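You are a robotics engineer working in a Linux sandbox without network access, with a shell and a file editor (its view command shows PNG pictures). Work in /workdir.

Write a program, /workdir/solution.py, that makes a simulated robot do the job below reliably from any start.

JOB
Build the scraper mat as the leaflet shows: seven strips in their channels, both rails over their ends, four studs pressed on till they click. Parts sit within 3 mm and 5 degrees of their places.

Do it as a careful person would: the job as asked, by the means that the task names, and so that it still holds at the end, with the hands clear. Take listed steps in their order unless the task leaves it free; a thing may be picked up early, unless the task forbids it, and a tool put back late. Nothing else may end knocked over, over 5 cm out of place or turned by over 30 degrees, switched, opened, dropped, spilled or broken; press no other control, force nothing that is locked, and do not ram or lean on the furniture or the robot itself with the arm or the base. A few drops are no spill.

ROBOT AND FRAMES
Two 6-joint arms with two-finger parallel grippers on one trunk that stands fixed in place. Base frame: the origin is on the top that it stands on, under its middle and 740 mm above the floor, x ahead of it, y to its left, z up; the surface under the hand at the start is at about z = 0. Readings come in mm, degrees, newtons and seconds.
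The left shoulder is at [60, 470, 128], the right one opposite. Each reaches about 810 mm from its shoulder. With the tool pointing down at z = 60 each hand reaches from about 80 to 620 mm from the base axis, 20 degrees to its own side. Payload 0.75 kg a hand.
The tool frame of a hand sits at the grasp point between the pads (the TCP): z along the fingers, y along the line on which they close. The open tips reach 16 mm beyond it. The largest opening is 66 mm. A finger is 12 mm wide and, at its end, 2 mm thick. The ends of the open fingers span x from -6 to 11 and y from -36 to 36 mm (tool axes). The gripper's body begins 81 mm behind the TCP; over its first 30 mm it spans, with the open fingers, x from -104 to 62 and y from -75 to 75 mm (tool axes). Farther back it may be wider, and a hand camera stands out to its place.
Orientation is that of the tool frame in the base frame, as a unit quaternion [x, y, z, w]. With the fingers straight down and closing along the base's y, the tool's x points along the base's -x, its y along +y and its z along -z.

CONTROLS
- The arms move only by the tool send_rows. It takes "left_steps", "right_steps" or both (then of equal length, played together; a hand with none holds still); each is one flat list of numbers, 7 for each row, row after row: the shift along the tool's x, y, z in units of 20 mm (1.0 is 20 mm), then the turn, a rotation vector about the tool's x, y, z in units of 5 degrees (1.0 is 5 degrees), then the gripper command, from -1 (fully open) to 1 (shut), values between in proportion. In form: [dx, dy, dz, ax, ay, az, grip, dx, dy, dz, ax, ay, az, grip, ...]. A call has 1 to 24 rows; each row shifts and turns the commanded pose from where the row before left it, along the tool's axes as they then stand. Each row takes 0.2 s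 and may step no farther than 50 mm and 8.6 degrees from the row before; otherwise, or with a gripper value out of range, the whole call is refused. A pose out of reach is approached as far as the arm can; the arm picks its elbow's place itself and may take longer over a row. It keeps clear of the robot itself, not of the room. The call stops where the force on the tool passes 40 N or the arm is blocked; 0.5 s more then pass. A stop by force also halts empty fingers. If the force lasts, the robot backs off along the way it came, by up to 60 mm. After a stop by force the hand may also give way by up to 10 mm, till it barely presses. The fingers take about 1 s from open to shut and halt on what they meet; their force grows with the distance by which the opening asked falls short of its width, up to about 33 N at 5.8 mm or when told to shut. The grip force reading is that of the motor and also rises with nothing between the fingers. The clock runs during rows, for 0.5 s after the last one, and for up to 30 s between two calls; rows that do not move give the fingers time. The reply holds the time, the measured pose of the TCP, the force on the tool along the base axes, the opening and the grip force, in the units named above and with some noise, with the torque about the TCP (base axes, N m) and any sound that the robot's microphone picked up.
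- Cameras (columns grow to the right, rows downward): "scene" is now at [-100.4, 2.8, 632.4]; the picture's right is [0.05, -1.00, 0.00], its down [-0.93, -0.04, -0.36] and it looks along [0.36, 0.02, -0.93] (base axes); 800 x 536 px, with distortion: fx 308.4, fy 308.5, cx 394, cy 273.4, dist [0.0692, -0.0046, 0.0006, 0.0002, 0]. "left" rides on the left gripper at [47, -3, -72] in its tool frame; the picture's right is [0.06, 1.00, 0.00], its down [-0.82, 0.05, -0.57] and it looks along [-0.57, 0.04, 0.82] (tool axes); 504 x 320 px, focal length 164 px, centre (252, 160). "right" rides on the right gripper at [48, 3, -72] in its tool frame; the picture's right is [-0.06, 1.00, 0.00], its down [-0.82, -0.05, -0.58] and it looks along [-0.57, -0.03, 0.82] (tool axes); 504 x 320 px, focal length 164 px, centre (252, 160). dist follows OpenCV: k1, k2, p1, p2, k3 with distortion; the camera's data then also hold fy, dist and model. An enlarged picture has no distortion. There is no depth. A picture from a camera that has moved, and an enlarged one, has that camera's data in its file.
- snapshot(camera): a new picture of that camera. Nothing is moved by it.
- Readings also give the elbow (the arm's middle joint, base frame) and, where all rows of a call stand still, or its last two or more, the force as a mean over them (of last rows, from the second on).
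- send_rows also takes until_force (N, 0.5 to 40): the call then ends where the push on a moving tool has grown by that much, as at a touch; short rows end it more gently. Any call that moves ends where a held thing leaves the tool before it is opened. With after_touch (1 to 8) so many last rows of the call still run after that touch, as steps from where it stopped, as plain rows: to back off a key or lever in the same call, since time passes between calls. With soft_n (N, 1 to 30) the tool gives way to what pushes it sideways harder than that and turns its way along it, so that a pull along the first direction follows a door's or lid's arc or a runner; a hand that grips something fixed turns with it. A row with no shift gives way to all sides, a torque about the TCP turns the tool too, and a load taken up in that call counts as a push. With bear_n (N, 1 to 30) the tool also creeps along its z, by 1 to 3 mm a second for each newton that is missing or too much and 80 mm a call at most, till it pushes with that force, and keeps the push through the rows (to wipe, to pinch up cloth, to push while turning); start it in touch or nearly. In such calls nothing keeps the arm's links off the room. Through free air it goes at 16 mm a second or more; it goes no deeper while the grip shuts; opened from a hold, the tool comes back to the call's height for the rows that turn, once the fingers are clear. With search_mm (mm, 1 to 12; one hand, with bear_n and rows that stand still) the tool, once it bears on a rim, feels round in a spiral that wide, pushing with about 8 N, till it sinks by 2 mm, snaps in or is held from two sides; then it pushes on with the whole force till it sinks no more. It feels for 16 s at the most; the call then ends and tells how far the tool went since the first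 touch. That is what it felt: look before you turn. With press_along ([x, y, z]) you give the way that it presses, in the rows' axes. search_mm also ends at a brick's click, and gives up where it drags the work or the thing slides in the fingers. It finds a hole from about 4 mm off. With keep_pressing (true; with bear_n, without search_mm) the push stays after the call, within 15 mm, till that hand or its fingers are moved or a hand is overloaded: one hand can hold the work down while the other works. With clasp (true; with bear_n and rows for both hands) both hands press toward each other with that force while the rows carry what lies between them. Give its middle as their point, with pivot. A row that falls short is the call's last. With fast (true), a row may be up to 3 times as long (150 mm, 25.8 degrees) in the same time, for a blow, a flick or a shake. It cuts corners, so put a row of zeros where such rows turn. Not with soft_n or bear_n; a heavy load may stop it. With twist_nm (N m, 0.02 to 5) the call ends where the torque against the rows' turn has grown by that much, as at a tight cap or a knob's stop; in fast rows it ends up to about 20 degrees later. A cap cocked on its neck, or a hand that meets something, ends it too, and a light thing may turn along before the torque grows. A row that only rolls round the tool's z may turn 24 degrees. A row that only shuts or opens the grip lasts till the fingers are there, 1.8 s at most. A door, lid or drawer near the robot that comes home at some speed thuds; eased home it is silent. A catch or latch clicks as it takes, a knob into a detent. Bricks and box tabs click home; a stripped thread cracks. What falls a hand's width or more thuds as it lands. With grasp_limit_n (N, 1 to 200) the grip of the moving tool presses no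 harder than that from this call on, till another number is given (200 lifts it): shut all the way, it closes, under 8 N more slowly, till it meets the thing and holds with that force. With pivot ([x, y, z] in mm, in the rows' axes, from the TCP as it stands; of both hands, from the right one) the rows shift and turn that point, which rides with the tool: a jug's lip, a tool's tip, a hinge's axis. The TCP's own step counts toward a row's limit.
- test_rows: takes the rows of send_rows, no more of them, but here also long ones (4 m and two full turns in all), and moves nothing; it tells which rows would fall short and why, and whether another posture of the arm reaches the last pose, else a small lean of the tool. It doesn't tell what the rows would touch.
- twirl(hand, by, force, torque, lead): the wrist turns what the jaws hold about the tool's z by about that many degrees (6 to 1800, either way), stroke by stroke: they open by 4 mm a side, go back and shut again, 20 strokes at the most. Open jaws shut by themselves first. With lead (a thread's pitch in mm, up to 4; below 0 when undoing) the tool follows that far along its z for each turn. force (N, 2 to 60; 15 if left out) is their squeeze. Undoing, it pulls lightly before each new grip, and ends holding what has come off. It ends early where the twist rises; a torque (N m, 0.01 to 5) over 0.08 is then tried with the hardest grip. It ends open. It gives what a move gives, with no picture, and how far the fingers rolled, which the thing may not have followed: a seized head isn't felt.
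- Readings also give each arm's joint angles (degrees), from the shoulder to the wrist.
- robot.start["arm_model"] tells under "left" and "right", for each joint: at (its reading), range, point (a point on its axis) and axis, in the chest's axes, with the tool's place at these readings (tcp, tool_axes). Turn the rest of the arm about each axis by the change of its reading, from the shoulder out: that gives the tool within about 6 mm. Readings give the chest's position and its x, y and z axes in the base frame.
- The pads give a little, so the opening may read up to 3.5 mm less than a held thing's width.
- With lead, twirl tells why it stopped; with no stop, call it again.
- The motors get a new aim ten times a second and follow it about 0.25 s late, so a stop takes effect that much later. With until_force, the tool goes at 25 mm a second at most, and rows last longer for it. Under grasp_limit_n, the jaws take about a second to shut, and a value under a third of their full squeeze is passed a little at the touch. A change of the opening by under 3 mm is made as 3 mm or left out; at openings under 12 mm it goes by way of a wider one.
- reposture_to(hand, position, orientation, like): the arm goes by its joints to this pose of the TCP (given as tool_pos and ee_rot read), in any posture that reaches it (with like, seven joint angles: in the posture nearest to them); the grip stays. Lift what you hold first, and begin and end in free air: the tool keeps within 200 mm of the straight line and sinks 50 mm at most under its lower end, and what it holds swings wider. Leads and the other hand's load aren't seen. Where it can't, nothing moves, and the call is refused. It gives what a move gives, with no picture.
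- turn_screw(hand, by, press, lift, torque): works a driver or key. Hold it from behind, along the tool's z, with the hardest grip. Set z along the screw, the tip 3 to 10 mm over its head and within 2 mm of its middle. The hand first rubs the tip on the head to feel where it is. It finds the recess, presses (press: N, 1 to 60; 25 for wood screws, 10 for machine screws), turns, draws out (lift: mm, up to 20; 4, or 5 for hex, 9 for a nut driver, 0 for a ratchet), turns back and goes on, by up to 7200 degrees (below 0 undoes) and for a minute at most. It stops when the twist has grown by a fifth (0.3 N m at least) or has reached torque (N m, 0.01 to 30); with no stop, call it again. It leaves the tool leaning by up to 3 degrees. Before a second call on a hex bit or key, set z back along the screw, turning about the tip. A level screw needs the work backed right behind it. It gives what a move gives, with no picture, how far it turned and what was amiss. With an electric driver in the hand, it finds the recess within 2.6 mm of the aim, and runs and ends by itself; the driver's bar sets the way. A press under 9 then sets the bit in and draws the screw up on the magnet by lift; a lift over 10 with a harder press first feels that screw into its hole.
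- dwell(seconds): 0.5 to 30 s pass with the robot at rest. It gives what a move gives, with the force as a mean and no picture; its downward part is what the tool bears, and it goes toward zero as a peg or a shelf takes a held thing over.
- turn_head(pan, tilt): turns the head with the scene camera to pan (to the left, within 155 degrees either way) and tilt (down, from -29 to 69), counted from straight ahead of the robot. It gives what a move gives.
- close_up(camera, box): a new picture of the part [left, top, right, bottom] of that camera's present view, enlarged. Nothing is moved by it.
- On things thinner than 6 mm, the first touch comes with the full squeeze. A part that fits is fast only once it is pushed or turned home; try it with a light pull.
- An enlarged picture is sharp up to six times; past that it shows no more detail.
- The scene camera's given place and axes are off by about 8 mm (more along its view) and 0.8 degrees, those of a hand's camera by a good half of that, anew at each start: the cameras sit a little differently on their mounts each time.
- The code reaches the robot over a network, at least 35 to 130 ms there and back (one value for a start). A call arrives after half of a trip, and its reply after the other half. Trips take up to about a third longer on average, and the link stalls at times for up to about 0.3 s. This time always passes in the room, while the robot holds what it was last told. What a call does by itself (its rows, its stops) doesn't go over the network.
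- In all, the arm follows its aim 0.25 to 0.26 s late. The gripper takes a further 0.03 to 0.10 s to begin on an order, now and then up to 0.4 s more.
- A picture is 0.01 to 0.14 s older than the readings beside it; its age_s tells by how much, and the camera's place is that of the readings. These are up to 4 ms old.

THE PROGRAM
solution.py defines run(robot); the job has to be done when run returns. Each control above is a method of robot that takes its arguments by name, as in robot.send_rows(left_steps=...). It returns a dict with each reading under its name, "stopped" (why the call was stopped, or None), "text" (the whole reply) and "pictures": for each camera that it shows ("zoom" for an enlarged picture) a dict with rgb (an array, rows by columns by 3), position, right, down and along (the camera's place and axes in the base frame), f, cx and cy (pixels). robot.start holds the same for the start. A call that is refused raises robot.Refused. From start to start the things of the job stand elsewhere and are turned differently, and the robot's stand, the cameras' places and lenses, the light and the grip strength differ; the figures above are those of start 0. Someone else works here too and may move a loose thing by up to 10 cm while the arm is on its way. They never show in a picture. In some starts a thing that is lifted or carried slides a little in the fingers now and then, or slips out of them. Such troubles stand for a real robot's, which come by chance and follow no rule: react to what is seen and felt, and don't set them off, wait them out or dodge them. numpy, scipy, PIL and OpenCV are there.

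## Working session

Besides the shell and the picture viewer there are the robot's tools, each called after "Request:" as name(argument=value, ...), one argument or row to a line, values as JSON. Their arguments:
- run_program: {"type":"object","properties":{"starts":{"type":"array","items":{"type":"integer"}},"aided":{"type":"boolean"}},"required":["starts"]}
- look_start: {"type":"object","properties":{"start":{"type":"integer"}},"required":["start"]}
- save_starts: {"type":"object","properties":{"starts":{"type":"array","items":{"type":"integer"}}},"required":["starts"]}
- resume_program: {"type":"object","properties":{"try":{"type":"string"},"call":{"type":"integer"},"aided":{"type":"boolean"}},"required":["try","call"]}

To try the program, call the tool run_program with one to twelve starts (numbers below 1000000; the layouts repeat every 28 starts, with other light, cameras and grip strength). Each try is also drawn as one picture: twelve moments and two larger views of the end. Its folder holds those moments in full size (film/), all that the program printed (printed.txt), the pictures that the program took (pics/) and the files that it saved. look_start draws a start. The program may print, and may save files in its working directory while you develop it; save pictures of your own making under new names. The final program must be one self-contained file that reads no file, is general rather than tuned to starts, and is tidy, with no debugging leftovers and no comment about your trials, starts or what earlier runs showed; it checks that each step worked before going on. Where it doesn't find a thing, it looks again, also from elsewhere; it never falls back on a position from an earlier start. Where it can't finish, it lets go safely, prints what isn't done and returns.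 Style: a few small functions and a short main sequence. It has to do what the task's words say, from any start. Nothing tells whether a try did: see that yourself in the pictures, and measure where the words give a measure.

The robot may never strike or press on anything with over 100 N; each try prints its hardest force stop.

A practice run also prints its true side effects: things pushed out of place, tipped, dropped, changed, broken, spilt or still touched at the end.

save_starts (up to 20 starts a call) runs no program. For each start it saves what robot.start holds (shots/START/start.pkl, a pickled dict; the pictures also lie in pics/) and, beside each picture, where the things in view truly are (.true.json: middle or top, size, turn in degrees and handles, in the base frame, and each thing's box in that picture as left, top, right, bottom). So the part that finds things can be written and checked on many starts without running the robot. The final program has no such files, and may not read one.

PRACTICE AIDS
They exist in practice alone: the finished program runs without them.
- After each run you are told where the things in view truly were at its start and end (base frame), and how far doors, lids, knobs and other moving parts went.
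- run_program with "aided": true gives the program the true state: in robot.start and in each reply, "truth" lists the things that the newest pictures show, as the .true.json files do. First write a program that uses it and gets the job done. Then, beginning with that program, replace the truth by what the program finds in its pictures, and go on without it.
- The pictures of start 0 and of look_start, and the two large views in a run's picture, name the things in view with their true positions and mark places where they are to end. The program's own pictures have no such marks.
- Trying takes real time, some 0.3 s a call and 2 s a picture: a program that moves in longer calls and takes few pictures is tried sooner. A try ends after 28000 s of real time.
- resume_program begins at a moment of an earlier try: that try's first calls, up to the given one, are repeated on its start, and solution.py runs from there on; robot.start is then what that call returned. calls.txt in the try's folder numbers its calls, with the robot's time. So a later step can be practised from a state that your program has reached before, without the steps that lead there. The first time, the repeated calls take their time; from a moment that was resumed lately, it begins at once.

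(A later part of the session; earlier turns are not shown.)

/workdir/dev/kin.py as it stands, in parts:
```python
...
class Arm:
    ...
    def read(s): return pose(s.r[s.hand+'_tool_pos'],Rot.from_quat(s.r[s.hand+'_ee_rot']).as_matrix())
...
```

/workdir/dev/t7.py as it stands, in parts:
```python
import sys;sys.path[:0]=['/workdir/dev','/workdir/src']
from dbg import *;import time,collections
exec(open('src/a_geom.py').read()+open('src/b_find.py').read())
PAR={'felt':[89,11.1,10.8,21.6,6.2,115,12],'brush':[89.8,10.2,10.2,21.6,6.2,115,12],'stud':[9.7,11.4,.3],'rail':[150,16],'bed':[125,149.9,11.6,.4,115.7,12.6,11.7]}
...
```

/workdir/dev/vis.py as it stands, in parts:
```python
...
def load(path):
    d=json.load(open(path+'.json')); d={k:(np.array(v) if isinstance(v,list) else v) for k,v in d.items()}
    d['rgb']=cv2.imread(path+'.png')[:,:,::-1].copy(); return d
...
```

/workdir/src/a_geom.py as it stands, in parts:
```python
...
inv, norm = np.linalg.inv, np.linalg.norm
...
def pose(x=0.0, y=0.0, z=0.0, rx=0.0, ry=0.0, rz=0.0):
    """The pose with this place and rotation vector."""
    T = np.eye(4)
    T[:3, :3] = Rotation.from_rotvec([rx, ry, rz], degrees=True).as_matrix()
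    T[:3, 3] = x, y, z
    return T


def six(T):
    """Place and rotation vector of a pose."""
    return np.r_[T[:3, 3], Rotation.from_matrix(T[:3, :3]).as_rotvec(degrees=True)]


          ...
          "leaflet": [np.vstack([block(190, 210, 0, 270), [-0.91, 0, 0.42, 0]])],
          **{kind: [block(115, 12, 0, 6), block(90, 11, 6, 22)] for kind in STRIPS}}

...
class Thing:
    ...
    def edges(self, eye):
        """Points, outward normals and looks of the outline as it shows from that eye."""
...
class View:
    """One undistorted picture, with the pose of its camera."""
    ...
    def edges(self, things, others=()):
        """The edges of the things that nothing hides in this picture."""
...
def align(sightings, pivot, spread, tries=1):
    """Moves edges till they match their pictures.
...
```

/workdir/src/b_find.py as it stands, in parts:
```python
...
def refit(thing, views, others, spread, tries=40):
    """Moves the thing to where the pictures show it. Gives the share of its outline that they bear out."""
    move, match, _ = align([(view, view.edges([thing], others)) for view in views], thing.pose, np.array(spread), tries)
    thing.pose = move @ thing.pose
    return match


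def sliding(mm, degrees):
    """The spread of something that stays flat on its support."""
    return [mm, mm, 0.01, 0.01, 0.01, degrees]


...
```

View /tmp/m1.png

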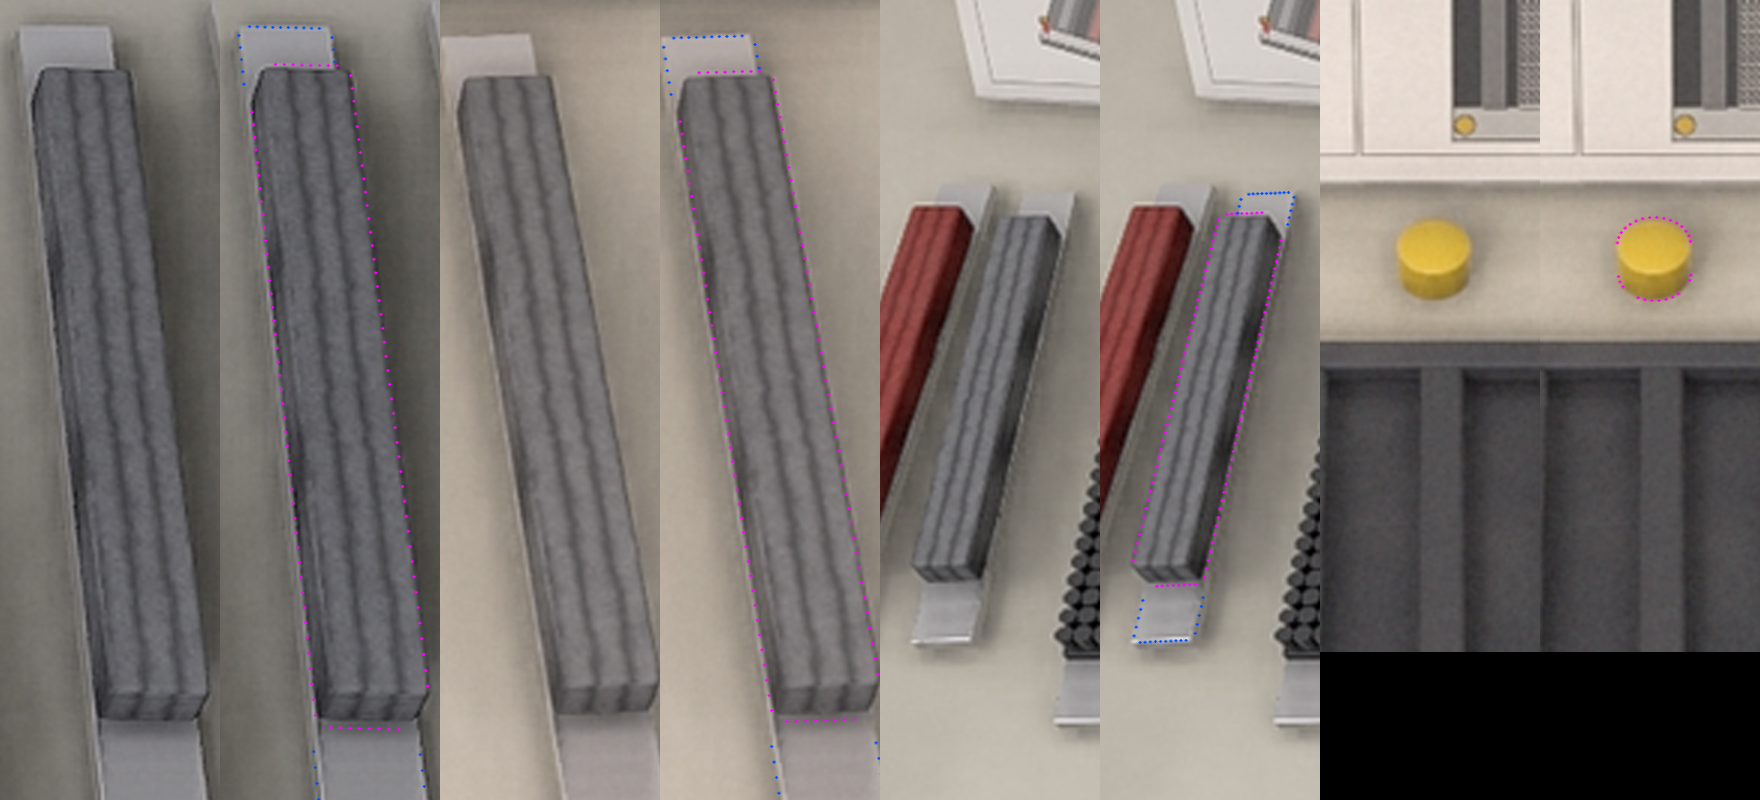

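View /tmp/m.png

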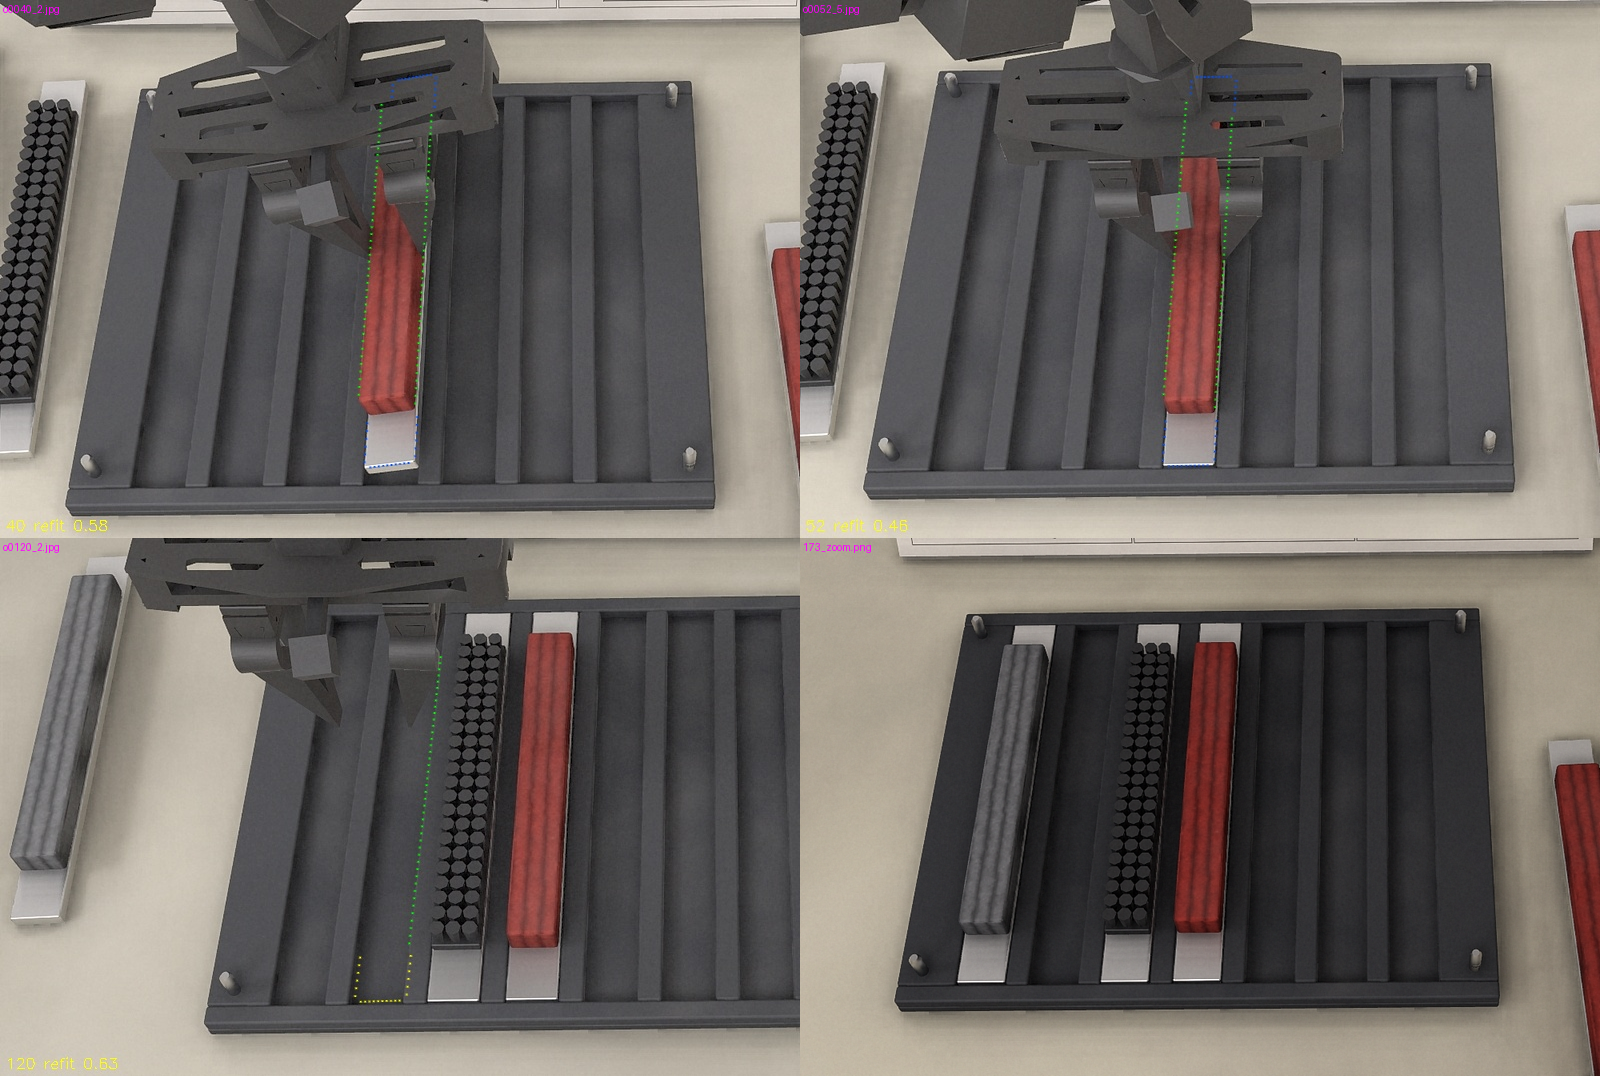

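```bash
cd /workdir && sed -i 's/block(90, 11, 6, 22)/block(88.7, 10.9, 6, 21.2)/' src/a_geom.py && cat >> dev/dbg.py <<'EOF'
def load_pic(f):
    d=json.load(open(f.replace('.png','.json')));d={k:(np.array(v) if isinstance(v,list) else v) for k,v in d.items()};d['rgb']=cv2.imread(f)[:,:,::-1];return d
EOF
cat > /tmp/v.py <<'EOF'
import sys;sys.path[:0]=['/workdir/dev','/workdir/src']
from dbg import *
exec(open('src/a_geom.py').read()+open('src/b_find.py').read())
fs=sorted(glob.glob('runs/011_start17/pics/*zoom.png'))
ps=[(f,load_pic(f)) for f in fs];ps=[(f,p) for f,p in ps if p['rgb'].shape[1]==800]
bed=Thing('bed',pose(345,100));z=View(ps[1][1])
W,q,F=align([(z,z.edges([bed]))],bed.pose,np.array([15,15,8,.6,.6,1]),400);C=inv(W)@z.given
z.pose=C;W,q,F=align([(z,z.edges([bed]))],bed.pose,np.array([2,2,2,.6,.6,1]),1);C=inv(W)@C
for f,p in [ps[1]]+ps[-13:]:
    b=Thing('bed',pose(345,100));m=refit(b,[View(p,C)],[],sliding(2,.5));print(f[-12:],round(m,2),six(b.pose)[[0,1,5]])
L=pickle.load(open('runs/011_start17/log.pkl','rb'))
X=[];Y=[];
for l in L:
    T,J=l['rates'];R=T[:3,:3];w=np.r_[R.T@l['F'],R.T@l['M']]
    tau=(J*np.array([1e-3*180/np.pi]*3+[1]*3)[:,None]).T@w;X.append(l['q']-l['cmd']);Y.append(tau)
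X=np.array(X);Y=np.array(Y);np.set_printoptions(precision=3)
for j in range(6):
    p=np.polyfit(X[:,j],Y[:,j],1);print(j,'Nm/deg',p,'res',np.std(Y[:,j]-np.polyval(p,X[:,j])).round(3),'tau range',np.percentile(Y[:,j],[5,25,50,75,95]),'dq',np.percentile(X[:,j],[5,25,50,75,95]))
for l,x,y in list(zip(L,X,Y))[:45]: print(l['call'],round(np.hypot(l['hand'][0,3]-60,l['hand'][1,3]-470)),l['slack'].round().astype(int),np.array2string(x,precision=2),np.array2string(y,precision=2))
EOF
python3 /tmp/v.py
```

```text
008_zoom.png 1.0 [345. 100.  -0.]
044_zoom.png 0.78 [345.    99.93  -0.  ]
058_zoom.png 0.79 [345.03 100.55   0.01]
062_zoom.png 0.83 [345.   100.56   0.02]
085_zoom.png 0.76 [345.03 100.53   0.01]
096_zoom.png 0.78 [345.03 100.8    0.02]
101_zoom.png 0.78 [344.98 100.79   0.03]
122_zoom.png 0.75 [344.98 100.83   0.02]
132_zoom.png 0.76 [345.02 100.86   0.01]
137_zoom.png 0.79 [345.01 100.88   0.03]
156_zoom.png 0.71 [345.01 100.71   0.02]
166_zoom.png 0.71 [345.97 101.    -0.18]
171_zoom.png 0.78 [345.96 101.03  -0.19]
173_zoom.png 0.83 [345.98 101.    -0.2 ]
0 Nm/deg [1.308 0.022] res 0.429 tau range [-0.512 -0.282 -0.029  0.242  1.083] dq [-0.303 -0.134  0.007  0.204  0.376]
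1 Nm/deg [ 0.633 -0.391] res 1.479 tau range [-2.387 -1.469  0.335  1.193  2.904] dq [-0.277 -0.015  0.162  2.138  2.475]
2 Nm/deg [ 6.268 -2.108] res 1.427 tau range [-4.563 -3.172 -1.333  4.407  5.238] dq [-0.273 -0.137  0.113  0.862  1.248]
3 Nm/deg [0.078 0.027] res 0.223 tau range [-0.245 -0.146 -0.011  0.148  0.424] dq [-0.361 -0.106  0.013  0.116  0.377]
4 Nm/deg [-2.614  0.192] res 1.609 tau range [-3.017 -1.488 -0.203  2.125  2.902] dq [-0.614 -0.184  0.085  0.355  0.691]
5 Nm/deg [ 0.05  -0.006] res 0.046 tau range [-0.071 -0.035 -0.007  0.021  0.067] dq [-0.482 -0.217  0.018  0.185  0.416]
24 290 [ 1  1  1 -1 -1  1] [-0.47 -0.29 -0.04  0.19  0.26 -0.37] [-0.26 -1.45 -1.83 -0.21  0.04 -0.06]
26 294 [-1  1  1 -1 -1 -1] [ 0.04 -0.18 -0.16 -0.07  0.57 -0.11] [ 0.19 -1.56 -1.81  0.16 -0.11  0.  ]
28 295 [-1  1  1  1 -1 -1] [ 0.06 -0.28  0.05 -0.21  0.17 -0.13] [ 0.06 -1.74 -2.17 -0.06 -0.22 -0.04]
29 294 [-1  1  1  0 -1 -1] [ 0.08 -0.06 -0.15 -0.02  0.46  0.02] [ 0.24 -2.   -1.92 -0.01 -0.02 -0.05]
31 294 [-1  1  1  0 -1 -1] [ 0.08  0.04  0.05 -0.02  0.06  0.02] [-0.36 -2.74 -3.23 -0.02 -0.35  0.01]
33 294 [-1 -1 -1 -1  1  0] [-0.    1.98  0.65  0.07 -0.   -0.22] [ 0.2   2.67  2.18  0.25 -0.32  0.07]
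35 468 [ 1  1 -1 -1  1  1] [-0.26 -0.02  1.25  0.03 -0.61 -0.24] [ 0.23  1.5   5.22  0.02  3.04 -0.02]
37 468 [-1 -1  1  1 -1 -1] [ 0.22  2.68 -0.48 -0.56  0.84  0.57] [-0.02  0.16 -4.57  0.23 -2.89 -0.03]
38 467 [-1 -1  1  1 -1 -1] [-0.05  2.47 -0.26 -0.05  0.69 -0.21] [-0.46 -0.15 -4.66  0.1  -2.82 -0.05]
41 467 [-1  1 -1  1  1 -1] [ 0.03 -0.02  0.88 -0.09 -0.11 -0.1 ] [ 1.09  0.92  4.61 -0.12  2.53 -0.06]
42 467 [-1  1 -1  1  1 -1] [ 0.01  0.1   0.96  0.08 -0.21 -0.18] [ 0.55  1.19  4.88 -0.21  2.56  0.01]
43 468 [-1 -1 -1 -1  1  1] [-0.06  2.11  0.64  0.14 -0.01 -0.36] [ 0.03  2.89  1.45 -0.07 -0.22  0.01]
44 467 [ 0 -1  1  1 -1  1] [-0.14  2.22  0.07 -0.19  0.29 -0.  ] [-1.05  0.3  -3.52 -0.19 -2.32 -0.07]
45 467 [ 0 -1  1  1 -1 -1] [-0.22  2.34  0.05 -0.13  0.39  0.17] [-0.3   1.78 -0.1  -0.27 -0.95 -0.07]
46 469 [ 1  1  1  1 -1 -1] [-0.2   0.16 -0.08  0.11  0.35 -0.  ] [-0.29 -2.67 -2.41  0.14 -0.41 -0.03]
47 471 [-1  1 -1  1  1 -1] [0.33 0.11 0.88 0.07 0.08 0.13] [ 1.56  0.67  5.45 -0.01  3.14  0.02]
48 472 [ 1 -1  1 -1 -1  1] [ 0.01  2.13 -0.04  0.76  0.57 -0.18] [-0.26 -0.66 -4.54  0.58 -2.36  0.13]
49 467 [-1 -1  1  1 -1 -1] [ 0.3   2.36 -0.11  0.35  0.1  -0.08] [ 0.76  0.16 -5.18  0.7  -3.03  0.01]
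50 467 [0 0 0 0 0 0] [-0.17  0.06  1.02  0.41 -0.47 -0.38] [-0.24  1.46  5.17 -0.02  2.9   0.02]
53 467 [0 0 0 0 0 0] [-0.16  1.39  0.23 -0.03  0.49  0.17] [-0.14  0.78  0.66 -0.2   0.31 -0.07]
54 468 [ 0 -1 -1 -1  1  1] [-0.06  2.55  0.91  0.14 -0.32 -0.02] [-0.26  3.65  2.2  -0.06 -0.25 -0.  ]
57 349 [-1 -1  1 -1  1 -1] [ 0.23  2.14 -0.3   0.07 -0.02  0.11] [ 0.2   0.04 -4.3   0.24 -3.21  0.04]
59 345 [-1  1  1 -1 -1  1] [ 0.13 -0.12  0.02  0.01  0.1   0.06] [ 0.24 -2.27 -2.2   0.13 -0.11 -0.01]
61 345 [ 1  1 -1 -1 -1  1] [-0.01  0.24  0.47 -0.06  0.64  0.02] [-0.47  1.03  4.5  -0.1   2.72  0.04]
62 349 [-1 -1  1  1 -1  1] [ 0.32  2.2  -0.2  -0.22  0.28  0.18] [ 0.35 -0.34 -4.56  0.12 -2.46 -0.04]
63 348 [-1 -1  1  0  1 -1] [ 0.22  2.06 -0.21 -0.12 -0.28  0.34] [ 0.24  0.26 -4.34  0.01 -3.07 -0.06]
64 346 [ 1  1  1 -1  1  0] [-0.03  0.02 -0.02 -0.02 -0.23  0.21] [-0.52 -1.52 -1.3  -0.14 -0.45  0.03]
65 346 [ 1  1  1 -1 -1  1] [-0.03  0.09 -0.26 -0.05  0.62  0.07] [-0.18 -2.34 -2.6  -0.02 -0.36  0.  ]
67 346 [ 1  1  1 -1 -1  1] [ 0.17  0.09 -0.16 -0.25  0.42  0.37] [-0.41 -3.1  -2.8  -0.02 -0.09  0.05]
69 345 [ 1 -1 -1 -1  1  1] [-0.04  2.15  0.74  0.12 -0.08 -0.08] [-0.07  2.92  2.17 -0.06 -0.25  0.02]
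71 438 [ 1  1 -1 -1  1  1] [-0.3  -0.02  1.29  0.06 -0.63 -0.28] [-0.69  1.7   5.24 -0.36  2.69 -0.06]
73 438 [-1 -1  1  1 -1 -1] [ 0.31  2.45 -0.09 -0.36  0.39  0.43] [-0.24  0.24 -4.35  0.12 -2.68 -0.03]
74 437 [-1 -1  1  1 -1 -1] [ 0.17  2.61 -0.21 -0.08  0.52 -0.05] [-0.15  0.55 -4.15  0.19 -2.59 -0.02]
77 437 [-1  1 -1  1  1 -1] [ 0.14  0.04  1.03 -0.08 -0.45  0.14] [ 0.34  1.26  4.4  -0.24  2.12  0.02]
78 437 [ 0  1 -1  1  1 -1] [ 0.    0.17  0.82 -0.08 -0.11  0.23] [ 0.5   1.6   5.24 -0.15  2.55  0.05]
79 439 [ 1  1  1  1 -1 -1] [-0.13  0.24 -0.17 -0.14  0.35  0.26] [-0.26 -1.79 -1.24 -0.02  0.13 -0.01]
80 441 [-1  1 -1  1  1 -1] [ 0.38  0.16  0.67 -0.18  0.23  0.52] [ 1.27  1.1   5.64 -0.1   2.98  0.01]
81 442 [ 1 -1  1 -1 -1  1] [-0.06  2.18 -0.26  0.44  0.8   0.16] [-0.26 -0.29 -3.15  0.38 -1.49  0.08]
82 437 [-1 -1  1  1 -1 -1] [ 0.41  2.44 -0.26  0.03  0.23  0.23] [ 0.43  0.04 -5.32  0.54 -3.02 -0.03]
83 438 [0 0 0 0 0 0] [-0.11 -0.17  1.25  0.26 -0.84 -0.25] [ 0.42  1.09  4.42  0.35  2.41 -0.01]
86 438 [0 0 0 0 0 0] [ 0.09  1.12  0.44 -0.08  0.09  0.23] [-0.08  1.62  2.53  0.03  0.91  0.02]
87 439 [ 0 -1 -1  0  1  0] [ 0.09  2.74  0.57 -0.09 -0.03  0.26] [ 0.27  3.19  1.94  0.11 -0.24  0.04]
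90 309 [-1  1 -1 -1  1 -1] [ 0.43 -0.03  0.79 -0.1  -0.18  0.2 ] [0.5  1.02 4.58 0.42 2.13 0.06]
92 310 [ 1  1  1 -1 -1  1] [-0.06 -0.32 -0.02 -0.    0.36 -0.34] [-0.02 -2.07 -2.31 -0.05 -0.23 -0.04]
93 310 [ 1  1  1 -1 -1  1] [-0.11 -0.31  0.12  0.06 -0.09 -0.39] [-0.29 -2.06 -2.29 -0.17 -0.19 -0.04]
```

```bash
cd /workdir && wc -l src/* dev/* && cat src/a_geom.py
```

```text
  257 src/a_geom.py
  128 src/b_find.py
  174 src/c_arm.py
   24 dev/dbg.py
   30 dev/e1.py
   30 dev/e2.py
   26 dev/e3.py
   19 dev/e4.py
   25 dev/e5.py
   45 dev/e6.py
   48 dev/hook.py
   46 dev/kin.py
   23 dev/layouts.py
   13 dev/mont.py
   18 dev/plot.py
   22 dev/t1.py
   22 dev/t2.py
   31 dev/t3.py
   62 dev/t4.py
   28 dev/t5.py
   23 dev/t6.py
   45 dev/t7.py
   50 dev/vis.py
 1189 total
"""Builds the scraper mat: seven strips, two rails, four press studs.

Lengths are in mm and angles in degrees; poses are 4 x 4 matrices. The arms' own readings are
only rough, so every grasp and every fit is guided by outlines of the parts seen in the pictures.
"""
from dataclasses import dataclass
from functools import cache

import cv2
import numpy as np
from scipy import ndimage
from scipy.spatial.transform import Rotation

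inv, norm = np.linalg.inv, np.linalg.norm


# ---------------------------------------------------------------- poses

def pose(x=0.0, y=0.0, z=0.0, rx=0.0, ry=0.0, rz=0.0):
    """The pose with this place and rotation vector."""
    T = np.eye(4)
    T[:3, :3] = Rotation.from_rotvec([rx, ry, rz], degrees=True).as_matrix()
    T[:3, 3] = x, y, z
    return T


def six(T):
    """Place and rotation vector of a pose."""
    return np.r_[T[:3, 3], Rotation.from_matrix(T[:3, :3]).as_rotvec(degrees=True)]


def frame(axes, place):
    T = pose(*place)
    T[:3, :3] = Rotation.from_matrix(np.transpose(axes)).as_matrix()
    return T


def apply(T, points):
    return np.asarray(points) @ T[:3, :3].T + T[:3, 3]


def heading(T):
    return np.degrees(np.arctan2(T[1, 0], T[0, 0]))


def level(T, z=0.0):
    """The pose laid flat at this height."""
    return pose(T[0, 3], T[1, 3], z, rz=heading(T))


DOWN = np.diag([-1.0, 1.0, -1.0, 1.0])


# ---------------------------------------------------------------- shapes

# How the inside of an outline differs from the outside, in brightness, redness and blueness.
DARK, LIGHT, METAL, YELLOW, ANY = range(5)
LOOKS = np.array([[-1, 0, 0], [2.3, 0, 0], [0, 0, 3], [0, 0, -0.5], [0.7, 1.5, 2]])


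def edge(a, b, top, foot, look, step=4.0):
    """Outline points from a to b, the inside on their left: x, y, top, foot, normal, look."""
    a, b = np.array(a, float), np.array(b, float)
    n = max(1, int(norm(b - a) / step))
    dx, dy = (b - a) / norm(b - a)
    return np.c_[np.linspace(a, b, 2 * n + 1)[1::2], np.tile([top, foot, dy, -dx, look], (n, 1))]


def rectangle(x, y, top, foot, sides, ends, step=4.0):
    """Its sides along x, and more densely its ends."""
    return np.vstack([rows for s in (1, -1) for rows in (
        edge((s * (x - 1), s * y), (s * (1 - x), s * y), top, foot, sides, step),
        edge((s * x, s * (2 - y)), (s * x, s * (y - 2)), top, foot, ends, step / 2))])


def circle(radius, top, foot, look, n=32):
    a = np.linspace(0, 2 * np.pi, n, endpoint=False)
    c, s = np.cos(a), np.sin(a)
    return np.c_[radius * c, radius * s, np.tile([top, foot], (n, 1)), c, s, np.full(n, look)]


def block(x, y, z0, z1, at=(0, 0)):
    """A solid as the half-spaces n . p <= d that bound it."""
    return np.c_[np.vstack([np.eye(3), -np.eye(3)]), [x + at[0], y + at[1], z1, x - at[0], y - at[1], -z0]]


def finger_solids(gap):
    """The fingers in the hand's frame, which lies midway between their tips."""
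    return [np.array([[0, -s, 0, 1.2 - gap / 2], [0, 0, 1, 1.2], [1, 0, 0.37, 6.2], [-1, 0, 0.37, 6.2],
                      [0, s, 0.5, gap / 2 + 3], [0, 0, -1, 200]]) for s in (1, -1)]


def finger_edges(gap):
    lines = [((10.2, 13, -26.7), (5.4, 2.6, -2.7), 14), ((3, 0.2, 0), (-4, 0.2, 0), 6),
             ((-6.1, 0.3, -3.7), (-18.7, 3.8, -38.7), 14)]
    rows = np.vstack([np.c_[np.linspace(a, b, n), np.tile(np.subtract(b, a), (n, 1)), np.full(n, DARK)]
                      for a, b, n in lines]) + [0, gap / 2, 0, 0, 0, 0, 0]
    return np.vstack([rows, rows * [1, -1, 1, -1, 1, -1, 1]])


BED_TOP, CHANNEL_FLOOR, PITCH, PIN_X, PIN_Y, PIN_TOP = 12.0, 6.0, 36.0, 109.0, 138.0, 27.0
STRIPS = ("green", "red", "brush", "grey")
PINS = [(x, y) for x in (PIN_X, -PIN_X) for y in (PIN_Y, -PIN_Y)]
SOLIDS = {"bed": [block(125, 150, 0, BED_TOP)] + [block(3, 3, 0, PIN_TOP, pin) for pin in PINS],
          "robot": [block(45, 45, 0, 50), block(28, 28, 0, 300)] + [block(90, 90, 0, 130, (60, y)) for y in (470, -470)],
          "rail": [block(150, 16, 0, 8)],
          "stud": [block(9, 9, 0, 12)],
          "leaflet": [np.vstack([block(190, 210, 0, 270), [-0.91, 0, 0.42, 0]])],
          **{kind: [block(115, 12, 0, 6), block(88.7, 10.9, 6, 21.2)] for kind in STRIPS}}


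@cache
def outline(kind, metal=METAL):
    """The edges by which a thing is known; its long axis is x, its underside z = 0."""
    if kind == "bed":
        rim = rectangle(115.8, 12.6, 12, 12, LIGHT, LIGHT, 8) * [1, 1, 1, 1, -1, -1, 1]
        return np.vstack([rectangle(125, 149.8, 12, 2.2, DARK, DARK)]
                         + [rim + [0, PITCH * k, 0, 0, 0, 0, 0] for k in range(-3, 4)])
    if kind == "leaflet":
        return np.vstack([edge((0, 205), (0, -205), 0, 0, METAL, 10)] + [
            edge((0.46 * z - 2 * s, -210 * s), (0.46 * z + 2 * s, -210 * s), z, z, METAL)
            for s in (1, -1) for z in range(4, 100, 6)])
    if kind == "rail":
        return rectangle(150.2, 16.1, 8, 8, metal, metal)
    if kind == "stud":
        return circle(9.55, 10.9, 0.8, YELLOW)
    tabs = rectangle(115.2, 12, 6, 6, metal, metal)
    pile = (10.7, 20.8, 6.4) if kind == "brush" else (11.1, 21.1, 7.3)
    return np.vstack([rectangle(88.7, *pile, ANY, DARK), tabs[abs(tabs[:, 0]) > 92]])


@dataclass(eq=False)
class Thing:
    kind: str
    pose: np.ndarray
    fitted: bool = False

    def solids(self):
        return [(self.pose, planes) for planes in SOLIDS[self.kind]]

    def edges(self, eye):
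        """Points, outward normals and looks of the outline as it shows from that eye."""
        rows = outline(self.kind, LIGHT if self.fitted else METAL)
        facing = ((apply(inv(self.pose), eye)[:2] - rows[:, :2]) * rows[:, 4:6]).sum(1) > 0
        points = np.c_[rows[:, :2], np.where(facing, rows[:, 3], rows[:, 2])]
        normals = np.c_[rows[:, 4:6], np.zeros(len(rows))] @ self.pose[:3, :3].T
        return np.c_[apply(self.pose, points), np.cross(self.pose[:3, 2], normals), rows[:, 6]]


def hidden(eye, points, solids):
    """Which points lie behind one of the solids."""
    covered = np.zeros(len(points), bool)
    for T, planes in solids:
        start = apply(inv(T), eye)
        rays = apply(inv(T), points) - start
        rate = rays @ planes[:, :3].T + 1e-9
        cross = (planes[:, 3] - 0.5 - planes[:, :3] @ start) / rate
        enter = np.where(rate < 0, cross, 0).max(1)
        leave = np.where(rate > 0, cross, 1).min(1)
        covered |= enter < np.minimum(leave, 1 - 0.5 / norm(rays, axis=1))
    return covered


def clearance(points, things):
    """About how far each point is from the nearest of the things; negative inside one."""
    return np.min([(apply(inv(T), points) @ planes[:, :3].T - planes[:, 3]).max(-1)
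                   for thing in things for T, planes in thing.solids()], 0)


# ---------------------------------------------------------------- pictures

class View:
    """One undistorted picture, with the pose of its camera."""

    def __init__(self, picture, camera_pose=None, solids=()):
        self.rgb = picture["rgb"].astype(np.float32)
        self.f, self.centre = picture["f"], np.array([picture["cx"] - 0.5, picture["cy"] - 0.5])
        self.given = frame([picture[k] for k in ("right", "down", "along")], picture["position"])
        self.pose = self.given if camera_pose is None else camera_pose
        self.solids = list(solids)      # what is in the way: the fingers
        red, green, blue = (self.rgb + 8).transpose(2, 0, 1)
        self.tints = np.dstack([(red + green + blue) / 3, red / green, blue / np.sqrt(red * green)])

    def project(self, points):
        c = apply(inv(self.pose), points)
        return self.centre + self.f * c[..., :2] / np.maximum(c[..., 2:], 1e-3)

    def shows(self, points, margin=4):
        uv = self.project(points)
        return ((uv > margin) & (uv < np.array(self.rgb.shape[1::-1]) - 1 - margin)).all(-1)

    def sample(self, uv):
        uv = uv.astype(np.float32)
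        return cv2.remap(self.tints, uv[..., 0], uv[..., 1], cv2.INTER_LINEAR, borderMode=cv2.BORDER_REPLICATE)

    def edges(self, things, others=()):
        """The edges of the things that nothing hides in this picture."""
        eye = self.pose[:3, 3]
        rows = np.vstack([thing.edges(eye) for thing in things])
        rows = rows[self.shows(rows[:, :3])]
        solids = self.solids + [s for thing in {*things, *others} for s in thing.solids()]
        return rows[~hidden(eye, rows[:, :3], solids)]


def probe(view, edges, pivot, reach):
    """Searches across each edge. Gives how far a move about the pivot shifts it in the picture,
    and for each shift (half pixels from -reach to reach) the nearest step in the picture."""
    points = edges[:, :3]
    uv = view.project(points)
    along = view.project(points + 0.01 * edges[:, 3:6]) - uv
    along /= norm(along, axis=1, keepdims=True)
    outward = along[:, ::-1] * [-1, 1]
    rates = np.stack([((view.project(apply(pivot @ pose(*step) @ inv(pivot), points)) - uv) * outward).sum(1)
                      for step in 0.01 * np.eye(6)], 1) / 0.01
    shifts = np.arange(-reach, reach + 0.1, 0.5)
    profile = sum(view.sample((uv + t * along)[:, None] + shifts[:, None] * outward[:, None])
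                  for t in (-2.4, -1.2, 0, 1.2, 2.4))
    steps = (-2 * ndimage.gaussian_filter1d(profile, 1.6, 1, order=1, mode="nearest")
             / ndimage.gaussian_filter1d(profile, 7, 1, mode="nearest") * LOOKS[edges[:, 6:].astype(int)])
    slope = np.where(edges[:, 6:] == ANY, norm(steps, axis=2), steps.sum(2))
    before, after = np.roll(slope, 1, 1), np.roll(slope, -1, 1)
    peak = (slope > 0.035) & (slope > before) & (slope >= after)
    peak &= slope > 0.45 * ndimage.maximum_filter1d(slope, 17)
    peak[:, [0, -1]] = False
    place = shifts + 0.25 * (after - before) / np.maximum(2 * slope - before - after, 1e-6)
    row, column = ndimage.distance_transform_edt(~peak, sampling=[1e3, 1], return_indices=True)[1]
    return rates, np.where(row == np.arange(len(uv))[:, None], place[row, column], 1e3)


def align(sightings, pivot, spread, tries=1):
    """Moves edges till they match their pictures.

    sightings are pairs of a view and its edges; spread is how far they may be off, along and
    about the pivot's axes. Gives the move, the share of edges that match, and how sure it is.
    """
    sightings = [(view, edges) for view, edges in sightings if len(edges)]
    stiffness = np.diag(1 / np.square(spread))
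    if not sightings:
        return np.eye(4), 0.0, stiffness
    total = np.zeros(6)
    for reach, widths, count in ((40, (10, 7, 5, 4, 3, 2, 2), tries), (8, (2.5, 2, 1.5), 1), (5, (1.5, 1.2, 1.2), 1)):
        move = pivot @ pose(*total) @ inv(pivot)
        found = [probe(view, np.c_[apply(move, e[:, :3]), e[:, 3:6] @ move[:3, :3].T, e[:, 6]],
                       pivot @ pose(*total), reach) for view, e in sightings]
        rates, nearest = (np.vstack(parts) for parts in zip(*found))
        steps = np.random.default_rng(0).normal(size=(count, 6)) * spread
        steps[0] = 0
        for width in widths:
            shift = steps @ rates.T
            miss = nearest[np.arange(len(rates)), np.clip(np.round(2 * (shift + reach)), 0, 4 * reach).astype(int)] - shift
            weight = 1 / (1 + (miss / width) ** 2) ** 2
            firm = (weight[:, None] * rates.T) @ rates / (4 * width ** 2) + stiffness
            pull = (weight * miss) @ rates / (4 * width ** 2) - (total + steps) @ stiffness
            steps += np.linalg.solve(firm, pull[..., None])[..., 0]
        best = np.argmax(np.sqrt(weight).sum(1) - 0.5 * np.square((total + steps) / spread).sum(1))
        total = six(pose(*total) @ pose(*steps[best]))
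    return pivot @ pose(*total) @ inv(pivot), float((abs(miss[0]) < 1.5).mean()), firm[0]
```

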